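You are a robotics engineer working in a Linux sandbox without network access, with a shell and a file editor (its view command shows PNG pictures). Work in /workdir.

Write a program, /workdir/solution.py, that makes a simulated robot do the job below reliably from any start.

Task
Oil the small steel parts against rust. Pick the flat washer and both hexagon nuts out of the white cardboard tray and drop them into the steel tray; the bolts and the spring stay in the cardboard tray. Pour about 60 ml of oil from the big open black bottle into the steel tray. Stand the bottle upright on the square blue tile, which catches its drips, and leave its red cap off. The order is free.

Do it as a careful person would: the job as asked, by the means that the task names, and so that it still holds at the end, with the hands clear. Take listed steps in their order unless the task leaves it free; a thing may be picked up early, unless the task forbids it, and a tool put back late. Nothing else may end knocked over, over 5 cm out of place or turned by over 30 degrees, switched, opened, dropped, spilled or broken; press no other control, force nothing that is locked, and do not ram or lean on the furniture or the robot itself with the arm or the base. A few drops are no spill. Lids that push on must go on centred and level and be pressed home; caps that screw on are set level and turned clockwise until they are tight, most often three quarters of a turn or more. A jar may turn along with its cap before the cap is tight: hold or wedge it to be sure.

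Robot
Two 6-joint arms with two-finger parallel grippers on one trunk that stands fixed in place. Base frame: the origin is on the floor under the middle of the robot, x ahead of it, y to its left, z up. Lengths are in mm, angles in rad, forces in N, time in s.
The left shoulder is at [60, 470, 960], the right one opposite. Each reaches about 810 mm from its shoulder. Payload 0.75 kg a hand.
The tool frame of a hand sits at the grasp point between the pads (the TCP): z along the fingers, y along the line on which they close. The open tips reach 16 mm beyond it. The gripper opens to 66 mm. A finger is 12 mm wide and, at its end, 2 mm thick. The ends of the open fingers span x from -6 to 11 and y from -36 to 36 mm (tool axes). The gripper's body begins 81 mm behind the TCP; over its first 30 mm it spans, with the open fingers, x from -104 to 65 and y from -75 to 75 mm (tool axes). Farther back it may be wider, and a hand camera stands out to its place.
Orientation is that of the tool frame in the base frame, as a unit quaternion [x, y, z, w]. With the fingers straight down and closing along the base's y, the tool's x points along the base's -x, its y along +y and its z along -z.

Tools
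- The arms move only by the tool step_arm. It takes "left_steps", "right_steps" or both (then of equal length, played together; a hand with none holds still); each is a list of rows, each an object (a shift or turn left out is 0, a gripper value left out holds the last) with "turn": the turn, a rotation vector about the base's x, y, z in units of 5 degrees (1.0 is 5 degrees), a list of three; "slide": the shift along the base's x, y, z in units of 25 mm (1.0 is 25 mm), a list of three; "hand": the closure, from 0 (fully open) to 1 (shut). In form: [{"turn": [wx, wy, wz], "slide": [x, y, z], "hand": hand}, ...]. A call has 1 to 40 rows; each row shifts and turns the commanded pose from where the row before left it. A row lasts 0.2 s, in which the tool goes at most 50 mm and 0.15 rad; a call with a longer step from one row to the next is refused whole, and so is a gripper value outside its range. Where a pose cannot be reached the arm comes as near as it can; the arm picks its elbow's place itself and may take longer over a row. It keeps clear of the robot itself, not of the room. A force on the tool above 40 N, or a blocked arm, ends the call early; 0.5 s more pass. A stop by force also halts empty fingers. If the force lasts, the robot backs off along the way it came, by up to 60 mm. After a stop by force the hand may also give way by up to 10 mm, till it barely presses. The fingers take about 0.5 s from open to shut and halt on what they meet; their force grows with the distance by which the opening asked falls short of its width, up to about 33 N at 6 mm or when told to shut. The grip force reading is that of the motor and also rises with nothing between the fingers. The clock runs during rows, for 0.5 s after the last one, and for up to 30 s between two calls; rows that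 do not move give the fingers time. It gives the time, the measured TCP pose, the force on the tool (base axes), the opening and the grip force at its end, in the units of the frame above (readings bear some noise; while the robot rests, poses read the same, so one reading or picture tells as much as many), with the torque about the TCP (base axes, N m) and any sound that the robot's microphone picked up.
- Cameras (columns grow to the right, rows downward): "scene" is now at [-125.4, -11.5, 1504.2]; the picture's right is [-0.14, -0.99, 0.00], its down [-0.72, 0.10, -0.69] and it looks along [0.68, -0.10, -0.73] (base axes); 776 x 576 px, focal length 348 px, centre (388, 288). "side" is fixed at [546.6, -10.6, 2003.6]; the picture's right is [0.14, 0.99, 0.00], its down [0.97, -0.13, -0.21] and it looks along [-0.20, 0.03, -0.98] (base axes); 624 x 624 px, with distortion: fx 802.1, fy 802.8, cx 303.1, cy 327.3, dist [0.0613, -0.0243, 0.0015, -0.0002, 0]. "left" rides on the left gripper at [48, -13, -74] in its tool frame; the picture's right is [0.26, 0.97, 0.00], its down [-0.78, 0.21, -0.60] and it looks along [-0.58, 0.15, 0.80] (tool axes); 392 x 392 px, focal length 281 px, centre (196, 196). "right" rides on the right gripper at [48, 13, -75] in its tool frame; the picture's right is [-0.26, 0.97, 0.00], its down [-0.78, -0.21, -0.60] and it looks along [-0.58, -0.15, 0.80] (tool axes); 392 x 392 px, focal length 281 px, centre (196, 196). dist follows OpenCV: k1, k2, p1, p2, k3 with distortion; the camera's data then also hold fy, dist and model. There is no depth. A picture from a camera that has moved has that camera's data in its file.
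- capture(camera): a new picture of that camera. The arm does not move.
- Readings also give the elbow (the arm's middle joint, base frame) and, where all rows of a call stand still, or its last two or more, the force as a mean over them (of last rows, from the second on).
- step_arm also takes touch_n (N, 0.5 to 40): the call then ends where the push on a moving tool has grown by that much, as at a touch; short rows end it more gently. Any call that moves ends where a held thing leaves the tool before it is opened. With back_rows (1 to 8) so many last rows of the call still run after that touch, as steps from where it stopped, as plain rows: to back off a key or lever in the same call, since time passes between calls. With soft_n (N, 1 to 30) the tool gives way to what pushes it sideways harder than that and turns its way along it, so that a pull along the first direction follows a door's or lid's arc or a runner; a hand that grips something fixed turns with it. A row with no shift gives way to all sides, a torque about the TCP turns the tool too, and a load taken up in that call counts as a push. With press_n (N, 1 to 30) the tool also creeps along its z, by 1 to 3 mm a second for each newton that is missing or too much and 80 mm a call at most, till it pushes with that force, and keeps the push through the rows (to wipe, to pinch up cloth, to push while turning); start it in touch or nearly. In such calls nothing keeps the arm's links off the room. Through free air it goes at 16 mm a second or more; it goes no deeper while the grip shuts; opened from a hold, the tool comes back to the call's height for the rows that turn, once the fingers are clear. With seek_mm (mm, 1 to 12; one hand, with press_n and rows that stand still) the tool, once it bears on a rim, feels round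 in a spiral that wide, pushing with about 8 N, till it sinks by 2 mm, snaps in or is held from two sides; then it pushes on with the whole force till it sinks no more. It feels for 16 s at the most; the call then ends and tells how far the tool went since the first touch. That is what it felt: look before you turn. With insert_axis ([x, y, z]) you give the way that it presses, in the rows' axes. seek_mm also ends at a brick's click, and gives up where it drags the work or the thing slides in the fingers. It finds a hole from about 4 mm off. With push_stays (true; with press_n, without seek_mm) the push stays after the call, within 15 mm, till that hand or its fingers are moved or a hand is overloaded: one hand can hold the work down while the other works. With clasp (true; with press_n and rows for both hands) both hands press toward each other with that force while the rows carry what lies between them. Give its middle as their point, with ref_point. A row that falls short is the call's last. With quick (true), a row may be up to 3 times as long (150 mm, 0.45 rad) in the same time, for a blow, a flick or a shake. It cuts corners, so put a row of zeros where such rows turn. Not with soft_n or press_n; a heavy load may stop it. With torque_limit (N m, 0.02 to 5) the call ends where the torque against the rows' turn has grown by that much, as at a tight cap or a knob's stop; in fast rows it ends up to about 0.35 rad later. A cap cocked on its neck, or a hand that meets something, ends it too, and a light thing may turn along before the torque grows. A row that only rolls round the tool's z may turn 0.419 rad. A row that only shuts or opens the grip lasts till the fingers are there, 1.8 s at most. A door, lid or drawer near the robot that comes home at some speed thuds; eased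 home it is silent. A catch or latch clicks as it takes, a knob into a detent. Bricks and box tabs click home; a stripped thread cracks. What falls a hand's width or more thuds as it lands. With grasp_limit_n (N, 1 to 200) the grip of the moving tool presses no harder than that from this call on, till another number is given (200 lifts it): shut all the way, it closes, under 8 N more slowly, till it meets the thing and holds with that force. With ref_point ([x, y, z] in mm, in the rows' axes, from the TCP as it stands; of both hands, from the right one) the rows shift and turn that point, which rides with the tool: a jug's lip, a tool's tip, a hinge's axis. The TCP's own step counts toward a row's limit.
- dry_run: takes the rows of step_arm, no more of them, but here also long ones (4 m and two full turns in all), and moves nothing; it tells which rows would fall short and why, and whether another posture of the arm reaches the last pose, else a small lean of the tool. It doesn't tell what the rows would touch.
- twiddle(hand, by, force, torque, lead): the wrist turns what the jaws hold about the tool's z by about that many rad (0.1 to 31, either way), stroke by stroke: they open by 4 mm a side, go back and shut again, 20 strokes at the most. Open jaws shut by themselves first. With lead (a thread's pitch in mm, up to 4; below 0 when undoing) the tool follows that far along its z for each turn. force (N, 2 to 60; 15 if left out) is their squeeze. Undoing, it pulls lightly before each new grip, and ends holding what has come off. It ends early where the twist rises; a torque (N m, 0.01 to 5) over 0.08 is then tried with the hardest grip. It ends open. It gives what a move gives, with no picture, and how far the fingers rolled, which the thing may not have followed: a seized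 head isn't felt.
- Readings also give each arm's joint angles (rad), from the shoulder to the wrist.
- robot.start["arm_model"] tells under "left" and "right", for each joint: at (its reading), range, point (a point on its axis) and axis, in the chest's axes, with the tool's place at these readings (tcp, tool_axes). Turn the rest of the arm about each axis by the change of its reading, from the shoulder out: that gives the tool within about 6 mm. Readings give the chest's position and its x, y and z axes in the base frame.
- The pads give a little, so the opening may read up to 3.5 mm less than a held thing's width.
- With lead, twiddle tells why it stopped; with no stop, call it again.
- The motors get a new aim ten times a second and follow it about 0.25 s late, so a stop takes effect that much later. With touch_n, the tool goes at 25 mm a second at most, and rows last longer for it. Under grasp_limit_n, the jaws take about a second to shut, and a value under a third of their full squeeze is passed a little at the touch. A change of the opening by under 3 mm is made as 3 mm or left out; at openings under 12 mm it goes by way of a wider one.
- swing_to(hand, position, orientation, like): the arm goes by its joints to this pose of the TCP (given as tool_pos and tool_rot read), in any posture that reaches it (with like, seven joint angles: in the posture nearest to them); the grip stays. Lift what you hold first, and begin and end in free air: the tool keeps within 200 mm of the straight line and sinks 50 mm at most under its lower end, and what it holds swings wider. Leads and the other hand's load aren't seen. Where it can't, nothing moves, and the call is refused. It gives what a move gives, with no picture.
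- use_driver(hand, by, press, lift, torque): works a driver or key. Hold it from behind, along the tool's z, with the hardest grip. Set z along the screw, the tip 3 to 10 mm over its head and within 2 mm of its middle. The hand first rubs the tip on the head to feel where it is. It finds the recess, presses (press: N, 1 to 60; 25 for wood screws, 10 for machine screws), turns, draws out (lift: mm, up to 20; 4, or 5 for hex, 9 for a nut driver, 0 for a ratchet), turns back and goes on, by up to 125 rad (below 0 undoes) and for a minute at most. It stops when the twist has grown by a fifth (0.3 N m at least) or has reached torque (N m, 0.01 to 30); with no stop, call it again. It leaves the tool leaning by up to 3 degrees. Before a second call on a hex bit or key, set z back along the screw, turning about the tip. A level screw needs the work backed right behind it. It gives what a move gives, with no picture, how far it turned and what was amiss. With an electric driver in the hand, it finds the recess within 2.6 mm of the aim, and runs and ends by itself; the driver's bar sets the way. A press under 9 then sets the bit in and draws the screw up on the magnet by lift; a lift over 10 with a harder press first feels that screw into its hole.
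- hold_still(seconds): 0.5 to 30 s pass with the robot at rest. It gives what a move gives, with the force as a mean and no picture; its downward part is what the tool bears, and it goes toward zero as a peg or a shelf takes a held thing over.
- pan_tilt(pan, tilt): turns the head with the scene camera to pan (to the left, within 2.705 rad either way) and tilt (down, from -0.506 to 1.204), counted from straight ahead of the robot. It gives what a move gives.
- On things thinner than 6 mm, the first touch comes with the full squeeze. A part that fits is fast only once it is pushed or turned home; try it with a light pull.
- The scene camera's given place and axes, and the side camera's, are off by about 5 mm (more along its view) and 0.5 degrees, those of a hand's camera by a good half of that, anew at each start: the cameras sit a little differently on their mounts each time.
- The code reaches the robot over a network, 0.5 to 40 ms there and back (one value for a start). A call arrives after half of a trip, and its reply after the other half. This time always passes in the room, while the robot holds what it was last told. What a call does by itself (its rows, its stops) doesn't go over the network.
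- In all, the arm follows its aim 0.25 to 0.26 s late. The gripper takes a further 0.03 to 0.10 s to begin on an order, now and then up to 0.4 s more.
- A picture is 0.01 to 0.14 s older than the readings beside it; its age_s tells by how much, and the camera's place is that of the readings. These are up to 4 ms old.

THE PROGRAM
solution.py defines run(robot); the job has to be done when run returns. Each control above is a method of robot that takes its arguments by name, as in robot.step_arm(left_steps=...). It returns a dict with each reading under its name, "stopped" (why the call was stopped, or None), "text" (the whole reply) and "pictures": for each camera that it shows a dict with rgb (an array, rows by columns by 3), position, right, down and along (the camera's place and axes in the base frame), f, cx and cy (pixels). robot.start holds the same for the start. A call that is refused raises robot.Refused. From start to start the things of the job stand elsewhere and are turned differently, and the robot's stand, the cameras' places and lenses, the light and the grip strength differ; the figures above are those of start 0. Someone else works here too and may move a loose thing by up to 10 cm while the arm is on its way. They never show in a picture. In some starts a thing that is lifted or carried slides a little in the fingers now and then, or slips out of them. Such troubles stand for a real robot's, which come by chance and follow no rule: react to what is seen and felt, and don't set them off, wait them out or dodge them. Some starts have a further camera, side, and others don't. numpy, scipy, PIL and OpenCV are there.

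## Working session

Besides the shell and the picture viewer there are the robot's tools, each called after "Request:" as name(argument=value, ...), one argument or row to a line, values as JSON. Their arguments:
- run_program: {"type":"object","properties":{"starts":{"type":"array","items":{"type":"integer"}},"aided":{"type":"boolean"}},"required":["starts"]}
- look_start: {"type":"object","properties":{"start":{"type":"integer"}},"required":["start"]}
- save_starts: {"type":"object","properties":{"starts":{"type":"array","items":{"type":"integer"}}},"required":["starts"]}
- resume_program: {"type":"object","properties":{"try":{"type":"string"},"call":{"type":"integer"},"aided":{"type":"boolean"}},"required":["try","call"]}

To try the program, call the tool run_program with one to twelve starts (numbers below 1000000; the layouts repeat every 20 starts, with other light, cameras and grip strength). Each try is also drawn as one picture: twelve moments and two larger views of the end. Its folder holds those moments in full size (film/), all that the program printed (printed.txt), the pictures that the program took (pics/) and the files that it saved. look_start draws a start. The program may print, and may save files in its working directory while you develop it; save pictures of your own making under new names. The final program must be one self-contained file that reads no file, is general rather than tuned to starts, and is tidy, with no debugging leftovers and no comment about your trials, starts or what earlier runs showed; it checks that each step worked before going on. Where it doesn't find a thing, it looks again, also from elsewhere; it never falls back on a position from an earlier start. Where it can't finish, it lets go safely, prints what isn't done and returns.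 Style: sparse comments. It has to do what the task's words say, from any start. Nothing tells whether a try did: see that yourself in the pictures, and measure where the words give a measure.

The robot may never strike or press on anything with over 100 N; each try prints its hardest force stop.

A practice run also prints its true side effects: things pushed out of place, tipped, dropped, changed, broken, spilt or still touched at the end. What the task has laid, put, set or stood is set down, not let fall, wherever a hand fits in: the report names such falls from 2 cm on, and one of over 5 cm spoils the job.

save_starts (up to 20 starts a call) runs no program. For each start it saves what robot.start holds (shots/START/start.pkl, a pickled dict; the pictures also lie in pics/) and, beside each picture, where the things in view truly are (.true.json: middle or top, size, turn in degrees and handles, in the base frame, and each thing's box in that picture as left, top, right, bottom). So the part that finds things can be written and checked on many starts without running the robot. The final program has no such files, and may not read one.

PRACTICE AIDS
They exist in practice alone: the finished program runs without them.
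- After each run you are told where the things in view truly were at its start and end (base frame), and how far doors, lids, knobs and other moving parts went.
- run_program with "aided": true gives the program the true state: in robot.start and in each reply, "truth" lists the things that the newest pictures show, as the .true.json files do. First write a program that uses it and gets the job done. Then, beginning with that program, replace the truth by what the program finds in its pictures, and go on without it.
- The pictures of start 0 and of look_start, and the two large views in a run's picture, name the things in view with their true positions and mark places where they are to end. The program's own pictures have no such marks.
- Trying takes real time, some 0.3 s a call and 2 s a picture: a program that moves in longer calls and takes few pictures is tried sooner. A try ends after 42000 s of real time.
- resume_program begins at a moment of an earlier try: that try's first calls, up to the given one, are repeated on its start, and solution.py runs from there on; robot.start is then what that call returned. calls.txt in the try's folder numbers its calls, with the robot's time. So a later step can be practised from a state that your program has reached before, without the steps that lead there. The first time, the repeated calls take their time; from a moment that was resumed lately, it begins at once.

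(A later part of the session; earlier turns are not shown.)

```bash
cd /workdir && ls src dev && wc -l src/* && cat src/a_*.py && cat src/b_*.py
```

```text
dev:
a1.py
a2.py
a3.py
a4.py
a5.py
b1.py
botviews.pkl
cal.pkl
dbg.py
e1.py
e10.py
e11.py
e2.py
e3.py
e4.py
e5.py
e6.py
e7.py
e8.py
e9.py
edge.py
f1.py
f2.py
fake.py
fake2.py
feas.py
full14.pkl
full2.pkl
full7.pkl
k1.py
k2.py
k3.py
k4.py
k5.py
kin.py
load.py
mk.sh
mont.py
ov.py
p1.py
p2.py
s1.py
sh.py
t1.py
t10.py
t11.py
t2.py
t3.py
t4.py
t5.py
t6.py
t7.py
t8.py
t9.py
u1.py
u2.py
u3.py
u4.py
u5.py
w1.py
w2.py
w3.py
w4.py
w5.py
w6.py
w7.py
w8.py
w9.py
xlib.py

src:
a_head.py
b_arm.py
c_see.py
d_parts.py
e_oil.py
f_job.py
   67 src/a_head.py
  195 src/b_arm.py
  381 src/c_see.py
  120 src/d_parts.py
   38 src/e_oil.py
  484 src/f_job.py
 1285 total
"""Oil the small steel parts: nuts and washer into the steel tray, 60 ml of oil over them, bottle onto the tile."""
import contextlib
import itertools

import cv2
import numpy as np
from scipy.ndimage import gaussian_filter1d, map_coordinates
from scipy.optimize import least_squares
from scipy.spatial import ConvexHull
from scipy.spatial.transform import Rotation

BENCH = 910.0
UP = np.array([0.0, 0.0, 1.0])
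JOINTS = [0, 1, 3, 4, 5, 6]


class Trouble(Exception):
    pass


class Slip(Trouble):
    pass


class Blocked(Trouble):
    pass


def unit(v):
    v = np.asarray(v, float)
    return v / (np.linalg.norm(v, axis=-1, keepdims=True) + 1e-12)


def turn(v):
    a = np.sqrt(v[0] ** 2 + v[1] ** 2 + v[2] ** 2)
    if a < 1e-12:
        return np.eye(3)
    k = np.array([[0, -v[2], v[1]], [v[2], 0, -v[0]], [-v[1], v[0], 0]]) / a
    return np.eye(3) + np.sin(a) * k + (1 - np.cos(a)) * k @ k


def rotvec(R):
    return Rotation.from_matrix(R).as_rotvec()


def yawed(a):
    return turn([0, 0, a])


def heading(a):
    return np.array([np.cos(a), np.sin(a), 0.0])


def bearing(v):
    return np.arctan2(v[1], v[0])


def frame(z, x_hint):
    z = unit(z)
    x = unit(x_hint - z * (np.asarray(x_hint) @ z))
    return np.column_stack([x, np.cross(z, x), z])


def wrap(a, period=2 * np.pi):
    return (a + period / 2) % period - period / 2


# ---------------------------------------------------------------- arms

class Arm:
    """One arm. `q` are the motor readings; `pose` gives where the fingers truly are, by the calibration `cal`."""

    def __init__(self, robot, name):
        self.robot, self.name = robot, name
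        start = robot.start
        model = start["arm_model"][name]
        axes, origin = np.array(start["chest axes"], float).T, np.array(start["chest position"], float)
        self.at = np.array(model["at"])[JOINTS]
        self.range = np.array(model["range"])[JOINTS]
        self.points = np.array(model["point"])[JOINTS] @ axes.T + origin
        self.axes = unit(np.array(model["axis"])[JOINTS] @ axes.T)
        self.tcp = axes @ np.array(model["tcp"]) + origin
        self.tool = Rotation.from_matrix(axes @ np.array(model["tool_axes"]).T).as_matrix()
        self.shoulder = self.points[1]
        picture = start["pictures"][name]
        self.mount = self.tool.T @ (np.array(picture["position"]) - self.tcp)
        self.mount_axes = picture_axes(picture) @ self.tool
        self.cal = np.zeros(12)           # joint offsets, then shift and turn of the hand
        self.load = 0.0
        self.q = self.at.copy()
        self.read(start)
        self.side = np.zeros(6)           # where each joint stands in its friction band
        self.bias = np.array([0, -0.012, -0.006, 0, 0, 0])
        self.aim = self.q + self.bias
        self.goal = self.q.copy()

    def chain(self, q):
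        R, t, points, axes = np.eye(3), np.zeros(3), [], []
        for p, a, d in zip(self.points, self.axes, q - self.at):
            points.append(R @ p + t)
            axes.append(R @ a)
            Q = turn(a * d)
            t, R = t + R @ (p - Q @ p), R @ Q
        return R @ self.tcp + t, R @ self.tool, np.array(points), np.array(axes)

    def solve(self, p, R, q):
        for _ in range(40):
            p0, R0, points, axes = self.chain(q)
            error = np.r_[p - p0, 200 * rotvec(R @ R0.T)]
            if np.abs(error).max() < 0.01:
                break
            J = np.vstack([np.cross(axes, p0 - points).T, 200 * axes.T])
            step = np.linalg.solve(J.T @ J + 4 * np.eye(6), J.T @ error)
            q = np.clip(q + step / max(1, np.abs(step).max() / 0.4), self.range[:, 0], self.range[:, 1])
        return q, np.abs(error).max()

    def pose(self, q=None):
        p, R = self.chain((self.q if q is None else q) + self.cal[:6])[:2]
        return p + R @ self.cal[6:9], R @ turn(self.cal[9:])

    def camera(self, q):
        p, R = self.pose(q)
        return p + R @ self.mount, self.mount_axes @ R.T

    def joints_for(self, p, R, seed=None):
        seed = self.goal if seed is None else seed
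        R = R @ turn(-self.cal[9:])
        q, error = self.solve(p - R @ self.cal[6:9], R, seed + self.cal[:6])
        q = q - self.cal[:6]
        inside = (q > self.range[:, 0] + 0.04).all() and (q < self.range[:, 1] - 0.04).all()
        return q if error < 0.3 and inside and q[2] > 0.3 and q[4] > 0.12 else None

    def posture(self, p, R):
        """Joints for a pose that may lie far from the present one."""
        for roll in 0, -2, 2:
            q = self.joints_for(p, R, np.array([self.goal[0], 0.2, 1.4, 0, 1.3, roll]))
            if q is not None and q[2] > 0.42 and q[4] > 0.22:
                return q

    def looking(self, eye, target, facing):
        """The pose with the camera at eye and the target above the fingers in its picture; the tool's x points to facing."""
        sight = unit(self.mount_axes[2] + [0.17, 0, 0.1])
        R = frame(np.subtract(target, eye), heading(facing)) @ frame(sight, [1, 0, 0]).T
        return eye - R @ self.mount, R

    def read(self, reply):
        n = self.name
        p, R = np.array(reply[n + "_tool_pos"], float), Rotation.from_quat(reply[n + "_tool_rot"]).as_matrix()
        self.q = self.solve(p, R, np.array(reply[n + "_joint angles"])[JOINTS])[0]
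        self.width = reply[n + "_gripper_width"]
        self.reply = reply

    def band(self, q):
        p, _, points, _ = self.chain(q)
        reach = np.linalg.norm((points[4] - self.shoulder)[:2])
        extra = self.load * np.linalg.norm((p - self.shoulder)[:2]) / 1000
        return np.array([3, 5 + reach / 38 + 1.4 * extra, 8 + 1.2 * extra, 5 + 0.5 * extra, 4.5 + 0.5 * extra, 3]) / 1000

    def play(self, path, hand=None, rest=0, lead=2.0, **options):
        """Runs through the joint positions in `path`, one a row, leading each joint by its friction, `lead` bands a row at most."""
        last, before, side = self.q, self.q, self.side.copy()
        rows, aim = [], self.aim
        for q in path:
            moving = np.abs(q - last) > 0.0012
            side = np.clip(side + moving * lead * np.sign(q - last), -1, 1)
            last = np.where(moving, q, last)
            aim, old = last + self.bias + side * self.band(q), aim
            rows += self.rows(old, aim)
        if not rows:
            rows = [{}]
        if hand is not None:
            rows[0]["hand"] = float(np.clip(1 - hand / 66, 0, 1))
        rows += [{} for _ in range(rest)]
        for i in range(0, len(rows), 40):
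            self.read(self.robot.step_arm(**{self.name + "_steps": rows[i:i + 40]}, **options))
            if self.reply["stopped"]:
                self.aim, self.goal, self.side = self.q + self.bias, self.q.copy(), np.zeros(6)
                return False
        band = self.band(self.q)
        moved = (np.abs(self.q - before) > 0.002) & (np.abs(last - before) > 0.002)
        stand = (aim - self.q - self.bias) / band
        self.side = np.where(moved & (np.abs(side) == 1), side, np.clip(stand, -1, 1))
        self.bias = aim - self.q - self.side * band
        self.aim = aim
        if len(path):
            self.goal = path[-1]
        return True

    def follow(self, path, hand=None, rest=0):
        """A move through free air that ends where a held thing is lost. A stretched arm goes on, as its friction reads as force."""
        width = self.width
        for _ in range(4):
            if self.play(path, hand, rest) or (hand is None and self.width < width - 4):
                return
            note(self,'STOP') #D
            if self.q[2] > 1.0:
                break
            path = path[np.abs(np.array(path) - self.q).sum(1).argmin():]
        raise Blocked(f"the {self.name} arm was stopped: {self.reply['stopped']}")

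    def rows(self, q0, q1):
        (p0, R0), (p1, R1) = self.chain(q0)[:2], self.chain(q1)[:2]
        slide, spin = p1 - p0, rotvec(R1 @ R0.T)
        n = int(max(np.linalg.norm(slide) / 48, np.linalg.norm(spin) / 0.145)) + 1
        return [{"slide": (slide / 25 / n).tolist(), "turn": (np.degrees(spin) / 5 / n).tolist()} for _ in range(n)]

    def line(self, p, R, step=25, q=None):
        q = self.goal if q is None else q
        p0, R0 = self.pose(q)
        spin = rotvec(R @ R0.T)
        n = int(max(np.linalg.norm(p - p0), 250 * np.linalg.norm(spin)) / step) + 1
        path = []
        for t in np.arange(1, n + 1) / n:
            q = self.joints_for(p0 + t * (p - p0), turn(t * spin) @ R0, q)
            if q is None:
                raise Trouble(f"the {self.name} arm cannot reach {np.round(p)}")
            path.append(q)
        return path

    def swing(self, q1, q=None, step=28):
        q = self.goal if q is None else q
        n = int(np.abs((q1 - q) * [600, 550, 450, 280, 280, 240]).max() / step) + 1
        return [q + t * (q1 - q) for t in np.arange(1, n + 1) / n]

    def creep(self, p, R):
        """A short step that makes up part of the last one's error; returns how far the tool is then from p."""
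        q = self.line(p, R, 1000)[-1]
        if self.play([q - 0.4 * (self.goal - self.q)], rest=1, lead=0.4):
            self.goal = q
        return self.pose()[0] - p

    def sink(self, pose_at, distances, limit):
        """Creeps through pose_at(distance) until it stalls or the support passes limit; returns the height left and the most support."""
        most = -np.inf
        for distance in distances:
            for _ in range(3):
                late = self.creep(*pose_at(distance))[2]
                note(self,f'd{distance}') #D
                most = max(most, self.support())
                if most > limit or self.reply["stopped"]:
                    return distance + late, most
                if late < 1.5:
                    break
            if late > 3.2:
                break
        return distance + late, most

    def support(self):
        """The upward force on the tool by the elbow's torque, whose friction is steady while the tool sinks."""
        p, _, points, axes = self.chain(self.q)
        lever = np.cross(axes[2], p - points[2])
        return (lever @ self.reply[self.name + "_force"] + 1000 * axes[2] @ self.reply[self.name + "_torque"]) / lever[2]

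    def grip(self, opening, **options):
        self.play([], hand=opening, rest=2, **options)
        return self.width


def picture_axes(picture):
    return Rotation.from_matrix(np.array([picture["right"], picture["down"], picture["along"]], float)).as_matrix()
```

```bash
cd /workdir && cat src/c_*.py
```

```text
# ---------------------------------------------------------------- seeing

TIP = np.array([3.6, 0.0, 16.0])          # middle of the fingertips' ends in the tool frame


def finger(depth, opening, side):
    """The four edges of a finger at these distances from its end: 4 x n x 3, tool frame."""
    d = np.asarray(depth, float)
    front, back, z = 8.7 + 0.204 * d, -1.4 - 0.317 * d, TIP[2] - d
    inner, outer = opening / 2 + 0.078 * d, opening / 2 + np.minimum(1.55 + 0.368 * d, 24)
    edges = [(front + 0.015 * d, outer), (front, inner), (back, inner), (back, outer)]
    return np.array([np.column_stack([x, side * y, z]) for x, y in edges])


def hand_blocks(arm):
    """Corners of blocks that hold the fingers, their rail, the wrist, the bracket and the camera, in the tool frame."""
    fingers = [finger(np.arange(0, 97, 4), arm.width, side).reshape(-1, 3) for side in (-1, 1)]
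    return fingers + [block(42, 76, -115, -81), block(40, 40, -280, -81), block(34, 25, -130, -81) - [70, 0, 0],
                      block(14, 14, -35, 8) + arm.mount]


class View:
    """A picture with the place of its camera: that of an arm at its readings, or the head's with its mount error."""

    def __init__(self, picture, arm=None, error=None):
        self.rgb = np.asarray(picture["rgb"], np.float32)
        self.f, self.centre = picture["f"], np.array([picture["cx"], picture["cy"]]) - 0.5
        self.arm, self.error, self.nudge = arm, error, np.zeros(6)
        if arm:
            self.q, self.opening = arm.q.copy(), arm.width
        else:
            self.given = np.array(picture["position"], float), picture_axes(picture)
        self.unmask()

    def unmask(self):
        """Frees the whole picture but for its border and the camera's own fingers."""
        self.update()
        self.free = np.zeros(self.rgb.shape[:2], np.uint8)
        self.free[3:-3, 3:-3] = 1
        if self.arm:
            self.mask([finger(np.arange(0, 90, 5), self.opening, side).reshape(-1, 3) for side in (-1, 1)], self.arm.pose(self.q), 12)

    def mask(self, blocks, pose, margin):
        for corners in blocks:
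            q = (pose[0] + corners @ pose[1].T - self.eye) @ self.axes.T
            q = q[q[:, 2] > 4]
            if len(q) > 2:
                hull = cv2.convexHull(np.int32(q[:, :2] / q[:, 2:] * self.f + self.centre))
                cv2.fillConvexPoly(self.free, hull, 0)
                cv2.polylines(self.free, [hull], True, 0, margin)

    def update(self):
        eye, axes = self.arm.camera(self.q) if self.arm else self.given
        shift = self.nudge if self.arm else self.nudge + self.error
        self.eye, self.axes = eye + shift[:3] @ axes, turn(shift[3:]) @ axes

    def pixels(self, points):
        q = (points - self.eye) @ self.axes.T
        return np.where(q[..., 2:] > 5, q[..., :2] / np.maximum(q[..., 2:], 5) * self.f + self.centre, -1e4)

    def ground(self, uv, z):
        rays = np.concatenate([(uv - self.centre) / self.f, np.ones_like(uv[..., :1])], -1) @ self.axes
        return self.eye + rays * (z - self.eye[2]) / np.minimum(rays[..., 2:], -1e-3)

    def shade(self, kind):
        r, g, b = np.moveaxis(self.rgb, 2, 0)
        if kind == "blue":
            return 1.5 * np.maximum(b - r, 0) / (b + 30)
        grey = np.log((r + g + b) / 3 + 12)
        return grey if kind == "light" else -grey


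def sample(image, uv, outside=0):
    return map_coordinates(image, [uv[..., 1], uv[..., 0]], order=1, cval=outside, output=np.float32)


def rounded(a, b, r, z, n=4):
    angles = [(k + np.arange(n + 1) / max(n, 1)) * np.pi / 2 for k in range(4)]
    signs = [(1, 1), (-1, 1), (-1, -1), (1, -1)]
    return np.array([[i * (a - r) + r * np.cos(t), j * (b - r) + r * np.sin(t), z]
                     for ts, (i, j) in zip(angles, signs) for t in ts])


def block(a, b, low, high):
    return np.vstack([rounded(a, b, 0, low, 0), rounded(a, b, 0, high, 0)])


class Thing:
    """A thing made of convex parts; `place` is its x, y and yaw, `foot` the height of its frame."""

    def __init__(self, name, parts, shade, period, foot=BENCH):
        self.name, self.parts, self.shade, self.period, self.foot = name, parts, shade, period, foot
        self.faces = [np.unique(ConvexHull(part).equations.round(4), axis=0) for part in parts]
        self.place = np.zeros(3)

    @property
    def at(self):
        return np.array([self.place[0], self.place[1], self.foot])

    def world(self, points):
        return np.asarray(points, float) @ yawed(self.place[2]).T + self.at

    def own(self, points):
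        return (points - self.at) @ yawed(self.place[2])

    def covers(self, eye, points, part, reach=1.0):
        """Whether the sight lines to the points (own frame) cross that part."""
        normal, offset = self.faces[part][:, :3], self.faces[part][:, 3] - 2.5
        start, slope = normal @ eye + offset, (points - eye) @ normal.T
        t = -start / np.where(np.abs(slope) < 1e-9, 1e-9, slope)
        return np.where(slope < 0, t, 0).max(1) < np.minimum(np.where(slope >= 0, t, 9).min(1), reach)

    def outline(self, eye, count):
        """Points of the outline seen from eye (own frame), with the outward directions there."""
        eye, rings = self.own(eye), []
        for part in self.parts:
            q = (part - eye) @ frame(part.mean(0) - eye, [0.3, 0.9, 0.2])
            flat = np.float32(q[:, :2] / np.maximum(q[:, 2:], 1))
            order = cv2.convexHull(flat, returnPoints=False)[:, 0]
            order = np.r_[order, order[0]]
            rings.append((part[order], np.r_[0, np.linalg.norm(np.diff(flat[order], axis=0), axis=1).cumsum()]))
        step, found = sum(ring[1][-1] for ring in rings) / count, []
        for k, (ring, length) in enumerate(rings):
            s = np.arange(step / 2, length[-1], step)
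            i = np.searchsorted(length, s) - 1
            edge = ring[i + 1] - ring[i]
            points = ring[i] + edge * ((s - length[i]) / (length[i + 1] - length[i]))[:, None]
            out = unit(np.cross(edge, points - eye))
            out *= np.sign(((points - self.parts[k].mean(0)) * out).sum(1))[:, None]
            keep = np.ones(len(s), bool)
            for other in set(range(len(rings))) - {k}:
                keep &= ~self.covers(eye, points, other, 9)
            found.append((points[keep], out[keep]))
        return [np.vstack(a) for a in zip(*found)]

    def marks(self, view, others=(), count=160):
        """The outline's visible points (own frame), their pixels and the outward directions in the picture."""
        points, out = self.outline(view.eye, count)
        world = self.world(points)
        uv, out = view.pixels(world), unit((out @ yawed(self.place[2]).T @ view.axes.T)[:, :2])
        keep = sample(view.free, uv) > 0.9
        for other in others:
            for part in range(len(other.parts)) if other is not self else ():
                keep &= ~other.covers(other.own(view.eye), other.own(world), part)
        return points[keep], uv[keep], out[keep]

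    def prepare(self, view, gap):
        return np.where(view.free, cv2.GaussianBlur(view.shade(self.shade), (0, 0), gap / 2), np.nan), None

    def contrast(self, image, uv, out, gap):
        inner, outer = sample(image, uv - gap * out, np.nan), sample(image, uv + gap * out, np.nan)
        return np.nan_to_num(0.45 * np.tanh(np.maximum(inner - outer, -0.15) / 0.45))


class Pan(Thing):
    """An open tray that shows by the bright line of its rim, which is the second half of its corners."""

    def outline(self, eye, count):
        rim = self.parts[0][len(self.parts[0]) // 2:]
        rim = np.vstack([rim, rim[:1]])
        length = np.r_[0, np.linalg.norm(np.diff(rim, axis=0), axis=1).cumsum()]
        s = (np.arange(count) + 0.5) / count * length[-1]
        i = np.searchsorted(length, s) - 1
        points = np.column_stack([np.interp(s, length, c) for c in rim.T])
        return points, unit(np.cross(rim[i + 1] - rim[i], points - self.own(eye)))

    core = np.array([[x, y, 44] for x in np.linspace(-85, 85, 6) for y in np.linspace(-54, 54, 4)])

    def prepare(self, view, gap):
        """The lines in the picture, and what is unlike a plain grey floor."""
        grey = view.shade("light")
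        fine, wide = (cv2.GaussianBlur(grey, (0, 0), s) for s in (0.7, 2))
        lines = cv2.dilate(np.clip(4 * (fine - wide), -0.05, 0.4), np.ones((2 * int(gap / 1.3) + 1,) * 2))
        rough = np.minimum(2 * np.hypot(cv2.Sobel(wide, -1, 1, 0), cv2.Sobel(wide, -1, 0, 1)) / 3, 0.3)
        colour = np.ptp(view.rgb, axis=2) / (view.rgb.max(2) + 20)
        bright = np.abs(wide - np.median(grey)) - 0.3
        return lines * view.free, (rough + np.clip(np.maximum(colour - 0.2, bright), 0, 0.4)) * view.free

    def contrast(self, image, uv, out, gap):
        return sample(image, uv)


LIP, NECK = 210, 17


class Bottle(Thing):
    """The oil bottle: dark but for its label, with a black mouth."""

    core = np.array([[x, y, LIP] for x, y in ((0, 0), (7, 0), (-7, 0), (0, 7), (0, -7))] + [[0, 0, z] for z in (30, 60, 90)])

    def __init__(self):
        rings = [(47, 24, 15, 0), (57, 25, 14, 3), (58.6, 26.2, 13.5, 138), (55.6, 24.2, 14, 152), (41.3, 23.1, 14.2, 169),
                 (26.4, 20.2, 13.1, 183), (17.4, 18.8, 14, 192)]
        body = np.vstack([rounded(*ring) for ring in rings] + [block(16, 28, 8, 140)])
        neck = np.vstack([rounded(NECK, NECK, NECK, z, 6) for z in (190.5, LIP)])
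        super().__init__("oil bottle", [body, neck], "dark", np.pi)

    def prepare(self, view, gap):
        grey = view.rgb.mean(2)
        ratio = grey / np.median(grey)
        odd = np.where(ratio > 2.2, 0.5, np.clip((ratio - 0.25) / 0.65, 0, 1)) * 0.25 - 0.15
        return super().prepare(view, gap)[0], None if view.arm else np.where(view.free, odd, -0.15)

    def contrast(self, image, uv, out, gap):
        step = np.nan_to_num(sample(image, uv - gap * out, np.nan) - sample(image, uv + gap * out, np.nan))
        return np.where(step < -0.45, 0.1, 0.3 * np.tanh(np.maximum(step, -0.1) / 0.3))


def make_things():
    tile = Thing("blue tile", [block(75, 75, 7.2, 7.8)], "blue", np.pi / 2)
    card = Thing("cardboard tray", [block(100, 55, 0, 40)], "light", np.pi)
    steel = Pan("steel tray", [np.vstack([rounded(126, 75, 6, 40), rounded(134, 84, 9, 85)])], "line", np.pi)
    return tile, card, steel, Bottle()


def search(thing, views, middle, span, step, yaws, others=()):
    """Tries the thing's outline on a grid of places, leaves it at the best and returns the contrast there."""
    line = np.arange(-span, span + 0.1, step)
    shifts = np.stack(np.meshgrid(line, line, [0]), -1).reshape(-1, 3)
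    scores, counts = np.zeros((2, len(yaws), len(shifts)))
    for view in views:
        gap = max(0.6 * max(step, 1.5) * view.f / np.linalg.norm(np.r_[middle[:2], thing.foot + 50] - view.eye), 1.2)
        image, odd = thing.prepare(view, gap)
        for i, yaw in enumerate(yaws):
            thing.place[:] = middle[0], middle[1], yaw
            points, _, out = thing.marks(view, others, 72)
            scores[i] += thing.contrast(image, view.pixels(thing.world(points) + shifts[:, None]), out, gap).sum(1)
            if odd is not None:
                scores[i] -= sample(odd, view.pixels(thing.world(thing.core) + shifts[:, None])).mean(1) * len(points)
            counts[i] += len(points)
    scores /= np.maximum(counts, 40)
    i, k = np.unravel_index(scores.argmax(), scores.shape)
    thing.place[:] = middle[0] + shifts[k, 0], middle[1] + shifts[k, 1], wrap(yaws[i], thing.period)
    return scores[i, k]


def sharpen(thing, views, span, others=()):
    """Searches round the thing's place on finer and finer grids."""
    turns = thing.period / 2 if span > 20 else 0.2
    while span > 2:
        score = search(thing, views, thing.place.copy(), span, span / 4, thing.place[2] + np.linspace(-turns, turns, 11), others)
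        span, turns = span / 2.5, turns / 3
    return score


def find(thing, view, others=()):
    """Searches the part of the bench where the thing can be worked on, in a picture of the head."""
    found = []
    for x in (330, 450, 570):
        for y in (-60, 60, 180, 300) if "tray" in thing.name else (-330, -210, -90, 30):
            for yaws in np.array_split(np.arange(0, thing.period, 0.11), 3):
                found.append((search(thing, [view], (x, y), 60, 6, yaws, others), *thing.place))
    best = []
    for _, *place in sorted(found, reverse=True)[:10]:
        thing.place[:] = place
        best.append((sharpen(thing, [view], 14, others), *thing.place))
    score, *thing.place[:] = max(best)
    return score


def seat(bottle, views, foot, attitude, pivot, axis):
    """Finds how the bottle has slid down and swung in jaws that close along axis at pivot; returns foot, attitude and contrast."""
    for span, drop, swing in (12, 90, 0.3), (4, 0, 0.08), (1.5, 0, 0.03):
        along = frame(attitude[:, 2], axis)
        grid = np.meshgrid(0, np.linspace(-span, span, 9), np.arange(-span - drop, span + 0.1, span / 4))
        shifts, turns = np.stack(grid, -1).reshape(-1, 3) @ along.T, [turn(a * axis) for a in np.linspace(-swing, swing, 17)]
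        scores = np.zeros((len(turns), len(shifts)))
        for view in views:
            gap = max(0.15 * span * view.f / np.linalg.norm(pivot - view.eye), 1.2)
            image = bottle.prepare(view, gap)[0]
            points, out = (a @ attitude.T for a in bottle.outline(bottle.world((view.eye - foot) @ attitude), 160))
            for i, R in enumerate(turns):
                uv = view.pixels(pivot + (foot + points - pivot) @ R.T + shifts[:, None])
                scores[i] += bottle.contrast(image, uv, unit((out @ R.T @ view.axes.T)[:, :2]), gap).mean(1) / len(views)
        i, k = np.unravel_index(scores.argmax(), scores.shape)
        foot, attitude = pivot + turns[i] @ (foot - pivot) + shifts[k], turns[i] @ attitude
    return foot, attitude, scores[i, k]


def edges(view, thing, others, reach):
    """Measures where the outline's points truly lie in the picture, within reach pixels."""
    points, uv, out = thing.marks(view, others)
    s = np.arange(-reach - 2, reach + 2.01, 0.25)
    channel = {"blue": view.rgb[..., 2], "light": view.rgb[..., 1], "dark": -view.rgb.mean(2)}[thing.shade]
    along = out[:, ::-1] * [1, -1]
    profile = sum(map_coordinates(channel, np.moveaxis((uv + k * along)[:, None] + s[:, None] * out[:, None], 2, 0)[::-1],
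                                  order=1, mode="nearest") for k in (-1.5, 0, 1.5)) / 3
    slope = -4 * gaussian_filter1d(profile, 3, axis=1, order=1)[:, 8:-8]
    k = slope.argmax(1)
    keep = (slope.max(1) > (1.5 if thing.shade == "dark" else 6)) & (k > 0) & (k < slope.shape[1] - 1)
    return view, thing, points[keep], (uv + s[k + 8, None] * out)[keep], out[keep]


def misses(measured):
    for view in {m[0] for m in measured}:
        view.update()
    return np.concatenate([((view.pixels(thing.world(points)) - uv) * out).sum(1) for view, thing, points, uv, out in measured])


def adjust(errors, unknowns, scale):
    """Robust least squares over arrays that are changed in place; unknowns are (array, expected value, spread)."""
    expected, spread = (np.concatenate([np.broadcast_to(u[k], u[0].shape) for u in unknowns]) for k in (1, 2))
    ends = np.cumsum([len(u[0]) for u in unknowns])[:-1]

    def cost(x):
        for u, part in zip(unknowns, np.split(expected + x * spread, ends)):
            u[0][:] = part
        e = errors()
        return np.r_[np.sign(e) * scale * np.sqrt(np.log1p((e / scale) ** 2)) / 1.5, x]

    x = (np.concatenate([u[0] for u in unknowns]) - expected) / spread
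    cost(least_squares(cost, x, method="lm", diff_step=1e-6, xtol=1e-4, ftol=1e-4).x)


def fit(views, things, others, unknowns, reaches):
    """Lays the things' outlines on the pictures' edges; returns the share of each outline that is met."""
    for reach in reaches:
        measured = [edges(view, thing, others, reach) for view in views for thing in things]
        adjust(lambda: misses(measured), unknowns, max(reach / 5, 0.6))
    met = np.array([(np.abs(misses([m])) < 1).sum() for m in measured])
    return (met / [max(len(thing.marks(view, others)[0]), 25) for view in views for thing in things]).reshape(len(views), -1)


def aim_view(view, things, others):
    """Finds by how much an uncalibrated hand camera is turned and shifted."""
    line = np.radians(np.arange(-12, 12.1, 0.75))
    turns = np.stack(np.meshgrid(line, line, np.radians(np.arange(-8, 8.1, 2))), -1).reshape(-1, 3)
    axes, score = Rotation.from_rotvec(turns).as_matrix() @ view.axes, 0
    for thing in things:
        image = thing.prepare(view, 5)[0]
        points, _, out = thing.marks(view, others, 80)
        q = np.einsum("kij,nj->kni", axes, thing.world(points) - view.eye)
        score = score + thing.contrast(image, q[..., :2] / np.maximum(q[..., 2:], 1) * view.f + view.centre, out, 5).sum(1)
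    view.nudge[3:] = turns[score.argmax()]
    view.update()
    fit([view], things, others, [(view.nudge, 0, [30, 30, 30, 0.2, 0.2, 0.2])], (14, 9, 5, 3))


def fit_mount(arm, views):
    """Places the hand's camera by the edges of the fingers in its pictures."""
    greys = [view.shade("light") for view in views]
    edge = np.median([np.hypot(cv2.Sobel(g, -1, 1, 0), cv2.Sobel(g, -1, 0, 1)) for g in greys], 0)
    view, t, lines = views[0], np.linspace(0.12, 0.88, 8)[:, None], []
    for side in (-1, 1):
        f = finger([0, 50, 70], view.opening, side)
        notch = np.array([[2.8, 1.5, -2.7], [10.4, 4.2, -37.7], [-13.5, 5.4, -52.7]])
        notch = (notch + [0, view.opening / 2, 0]) * [1, side, 1]
        lines += [f[0, :2], f[1, :2], f[2, ::2], f[1:3, 0], notch[:2], notch[::2]]
    points = np.vstack([a + t * (b - a) for a, b in lines])
    along = np.repeat([unit(b - a) for a, b in lines], len(t), 0)

    def pixels(p, x):
        q = (p - arm.mount - x[..., None, :3]) @ (turn(x.reshape(-1, 6)[0, 3:]) @ arm.mount_axes).T
        return q[..., :2] / q[..., 2:] * view.f + view.centre

    line = np.arange(-9.6, 9.7, 0.6)
    grid = np.stack(np.meshgrid(line, line, line, 0, 0, 0), -1).reshape(-1, 6)
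    x = grid[np.nanmean(sample(cv2.GaussianBlur(np.minimum(edge, 0.8), (0, 0), 1.5), pixels(points, grid), np.nan), 1).argmax()]
    for reach in (4, 3, 2):
        uv, s = pixels(points, x), np.arange(-reach, reach + 0.01, 0.25)
        tangent = unit(pixels(points + along, x) - uv)
        out = tangent[:, ::-1] * [1, -1]
        profile = sum(sample(edge, (uv + k * tangent)[:, None] + s[:, None] * out[:, None]) for k in range(-2, 3)) / 5
        profile = gaussian_filter1d(profile, 2.5, axis=1)
        keep, seen = profile.max(1) > 0.2, uv + s[profile.argmax(1), None] * out
        adjust(lambda: 4 * ((pixels(points, x) - seen) * out).sum(1)[keep], [(x, 0, [3, 3, 3, 0.005, 0.005, 0.005])], 2)
    arm.mount, arm.mount_axes = arm.mount + x[:3], turn(x[3:]) @ arm.mount_axes
    for view in views:
        view.unmask()


def calibrate(arms, views, head, guides, others):
    """Fits the arms' joint offsets, the head camera's error and the guides' places to all views at once."""
    unknowns = [(arm.cal, 0, [0.02, 0.015, 0.015, 0.05, 0.03, 0.05, 1.5, 1.5, 1.5, 0.003, 0.003, 0.003]) for arm in arms]
    unknowns += [(head.error, 0, [3, 3, 5, 0.007, 0.007, 0.007])] + [(g.place, g.place.copy(), [30, 30, 0.2]) for g in guides]
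    measured = [edges(view, guide, others, 3) for view in views + [head] for guide in guides]
    for view in views:
        view.nudge[:] = 0
    for scale in (30, 3):
        adjust(lambda: misses(measured), unknowns, scale)
    return fit(views + [head], guides, others, unknowns, (5, 3, 2))
```

```bash
cd /workdir && cat src/d_*.py src/e_*.py
```

```text
# ---------------------------------------------------------------- small parts

class Part:
    """A washer or nut that lies flat: its outer and inner half widths, height, number of sides and the height to hold it at."""

    def __init__(self, name, outer, inner, height, sides, hold):
        self.name, self.outer, self.inner, self.height, self.sides, self.hold = name, outer, inner, height, sides, hold

    def fits(self, opening):
        return -4 < opening - 2 * self.outer < 3

    def ring(self, half, yaw, count):
        """Points round the ring (as complex numbers) and the outward directions there."""
        a = (np.arange(count) + 0.5) * 2 * np.pi / count
        face = a - wrap(a, 2 * np.pi / self.sides)
        return half / np.cos(a - face) * np.exp(1j * (a + yaw)), np.exp(1j * (face + yaw))

    def stencil(self, yaw):
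        stencil = np.zeros((71, 71), complex)
        for half, share in (self.outer, 0.7), (self.inner, 0.3):
            points, out = self.ring(half, yaw, 360)
            at = np.round(points * FINE + 35 + 35j)
            np.add.at(stencil, (at.imag.astype(int), at.real.astype(int)), share / 360 * out ** 2)
        return stencil


WASHER, NUT = Part("washer", 14, 5.3, 2, 360, 0), Part("nut", 8, 4.2, 8, 6, 1.5)
FINE = 2                                  # pixels a millimetre in a plan
FLOOR = 4                                 # the cardboard's thickness


def plan(view, tray, half, height):
    """The picture laid flat on a level over the tray: grid points, edge directions as doubled angles, free mask."""
    x, y = np.meshgrid(*(np.arange(-h, h, 1 / FINE) for h in half))
    grid = tray.world(np.dstack([x, y, np.full_like(x, height)]))
    uv = view.pixels(grid)
    r, g, b = (np.log(sample(view.rgb[..., k], uv) + 15) for k in range(3))
    edge = power = 0
    for channel, blur, gain in ((r + g + b) / 3, 1.2, 1), ((r + g) / 2 - b, 1.8, 3):
        smooth = cv2.GaussianBlur(gain * channel, (0, 0), blur)
        slope = (cv2.Sobel(smooth, -1, 1, 0) + 1j * cv2.Sobel(smooth, -1, 0, 1)) / 8
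        edge, power = edge + slope ** 2, power + np.abs(slope) ** 2
    free = sample(view.free, uv) > 0.9
    return grid, free * edge / (power + 0.018 ** 2), free


def spot(part, view, tray, half, floor, least=0.5):
    """All places in the tray where such a part shows, best first: score, the middle of its foot, yaw of a flat."""
    grid, edge, free = plan(view, tray, half, floor + part.height)
    yaws = np.arange(0, 2 * np.pi / part.sides - 0.01, 0.07)
    scores = []
    for yaw in yaws:
        stencil = part.stencil(yaw)
        match = cv2.filter2D(edge.real, -1, stencil.real) + cv2.filter2D(edge.imag, -1, stencil.imag)
        scores.append(match / np.maximum(cv2.filter2D(np.float32(free), -1, np.abs(stencil)), 0.7))
    best, found = cv2.GaussianBlur(np.max(scores, 0), (0, 0), 0.8), []
    while best.max() > least:
        i, j = np.unravel_index(best.argmax(), best.shape)
        found.append((best[i, j], grid[i, j] - part.height * UP, tray.place[2] + yaws[np.argmax([s[i, j] for s in scores])]))
        cv2.circle(best, (int(j), int(i)), int(1.5 * part.outer * FINE), 0, -1)
    return found


def clutter(view, tray, low):
    """A function that gives the distance from points to what lies in the cardboard tray, but for the (foot, part) in low."""
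    grid, edge, _ = plan(view, tray, (94, 49), FLOOR + 6)
    strong = np.abs(edge) > 0.9
    for at, part in low:
        strong &= np.linalg.norm((grid - at)[..., :2], axis=2) > part.outer + 4
    taken = cv2.erode(cv2.dilate(np.uint8(strong), np.ones((7, 7))), np.ones((11, 11)))
    distance = cv2.distanceTransform(1 - taken, cv2.DIST_L2, 5) - cv2.distanceTransform(taken, cv2.DIST_L2, 5)
    return lambda points: sample(distance / FINE, (tray.own(points)[:, :2] + [94, 49]) * FINE, 20)


def card_gap(card, points):
    """How far the points stay from the cardboard tray's walls."""
    p = card.own(points)
    q = np.abs(p[:, :2]) - [100, 55]
    outside = np.linalg.norm(np.maximum(q, 0), axis=1) + np.minimum(q.max(1), 0)
    gaps = np.column_stack([np.maximum(outside, -outside - 3), p[:, 2] - 40])
    return (np.linalg.norm(np.maximum(gaps, 0), axis=1) + np.minimum(gaps.max(1), 0)).min()


def steel_gap(steel, points):
    """How far the points stay from the steel tray, taken as a solid."""
    p = steel.own(points)
    flare = np.interp(p[:, 2], (40, 86), (9, 0))
    gaps = np.column_stack([np.abs(p[:, :2]) - [135, 85] + flare[:, None], np.abs(p[:, 2] - 63) - 23])
    return (np.linalg.norm(np.maximum(gaps, 0), axis=1) + np.minimum(gaps.max(1), 0)).min()


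def hand_points(arm, opening):
    """Points on the fingers and on the fronts of their rail, the bracket and the camera, in the tool frame."""
    edges = np.array([finger(np.arange(0, 97, 3), opening, side) for side in (-1, 1)])
    fingers = np.array([edges, (edges + np.roll(edges, 1, 1)) / 2])
    rail = np.stack(np.meshgrid(np.linspace(-40, 40, 9), np.linspace(-75, 75, 16), -81), -1)
    bracket = np.stack(np.meshgrid(np.linspace(-104, -45, 7), np.linspace(-25, 25, 6), -88), -1)
    camera = arm.mount + np.array([[i, j, 0] for i in (-12, 0, 12) for j in (-12, 0, 12)]) @ arm.mount_axes
    return np.vstack([points.reshape(-1, 3) for points in (fingers, rail, bracket, camera)])


def pinches(arm, part, at, yaw, card, steel, free):
    """Ways to pinch the part with both fingertips low beside it, the roomiest first: cost, TCP from the part, rotation, opening."""
    found = []
    for facing in np.radians(np.arange(60, 281, 5)):
        off_flat = wrap(facing + np.pi / 2 - yaw, 2 * np.pi / part.sides)
        width = 2 * part.outer * np.cos(np.pi / part.sides - abs(off_flat)) / np.cos(np.pi / part.sides)
        for play in 2.5, 3.5:
            points = hand_points(arm, width + 2 * play)
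            for lean, aside in itertools.product(np.radians(np.r_[-40:-20:2.5, -20:21:5]), (-4, -2, 0, 2, 4)):
                R = frame(-UP, heading(facing)) @ turn([0, lean, 0])
                raised = 5 * abs(np.sin(lean)) + aside * R[2, 0]
                offset = -R @ (TIP + [aside, 0, 0]) + (raised + part.hold) * UP
                world = at + offset + points @ R.T
                cost = (np.exp(-card_gap(card, world) / 2) + 3 * np.exp(-steel_gap(steel, world) / 2.5)
                        + 0.8 * np.exp(-free(world[world[:, 2] < at[2] + 7]).min() / 1.5)
                        + np.exp(-play / 1.2) + 2 * np.exp((raised + part.hold - part.height) / 0.9) + 0.8 * lean ** 2
                        + 0.01 * aside ** 2 + 0.35 * np.sin(3 * off_flat) ** 2 + 0.02 * (facing - 2.8) ** 2)
                found.append((cost, offset, R, width + 2 * play))
    return sorted(found, key=lambda way: way[0])
# ---------------------------------------------------------------- oil

PAN_FLOOR = 44                            # the steel tray's floor above the bench
ML_PER_TINT = 0.009                       # oil on a square millimetre of that floor, by how much it yellows it


def linear(rgb):
    return np.where(rgb > 10.3, ((rgb / 255 + 0.055) / 1.055) ** 2.4, rgb / 3294.6) + 1e-4


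class Gauge:
    """Tells the oil in the steel tray by its colour, against pictures of the dry tray from a camera that stands still."""

    def __init__(self, view, tray):
        x, y = np.meshgrid(np.arange(-128, 129, 2), np.arange(-78, 79, 2))
        self.uv = view.pixels(tray.world(np.dstack([x, y, np.full_like(x, PAN_FLOOR)])))
        self.around = np.uint8(view.rgb.max(2) < 200)
        cv2.fillConvexPoly(self.around, cv2.convexHull(np.int32(self.uv.reshape(-1, 2))), 0)
        self.first = linear(cv2.GaussianBlur(view.rgb, (0, 0), 1.5))
        self.dry = [self.floor(view)]

    def floor(self, view):
        """The floor's colours at the first picture's exposure."""
        light = linear(cv2.GaussianBlur(view.rgb, (0, 0), 1.5))
        light /= np.median((light / self.first)[self.around > 0], 0)
        return np.dstack([sample(light[..., k], self.uv, 1) for k in range(3)]) ** (1 / 2.2)

    def read(self, view):
        floor = self.floor(view)
        ratio = floor / np.mean(self.dry[-7:-2] or self.dry, 0)
        tint = np.minimum(ratio[..., :2].mean(2) - ratio[..., 2], 0.5)
        wet = cv2.morphologyEx(np.uint8(tint > 0.07), cv2.MORPH_OPEN, np.ones((4, 4)))
        amount = 4 * ML_PER_TINT * (tint * wet).sum()
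        if amount < 0.2:
            self.dry.append(floor)
        return amount
```

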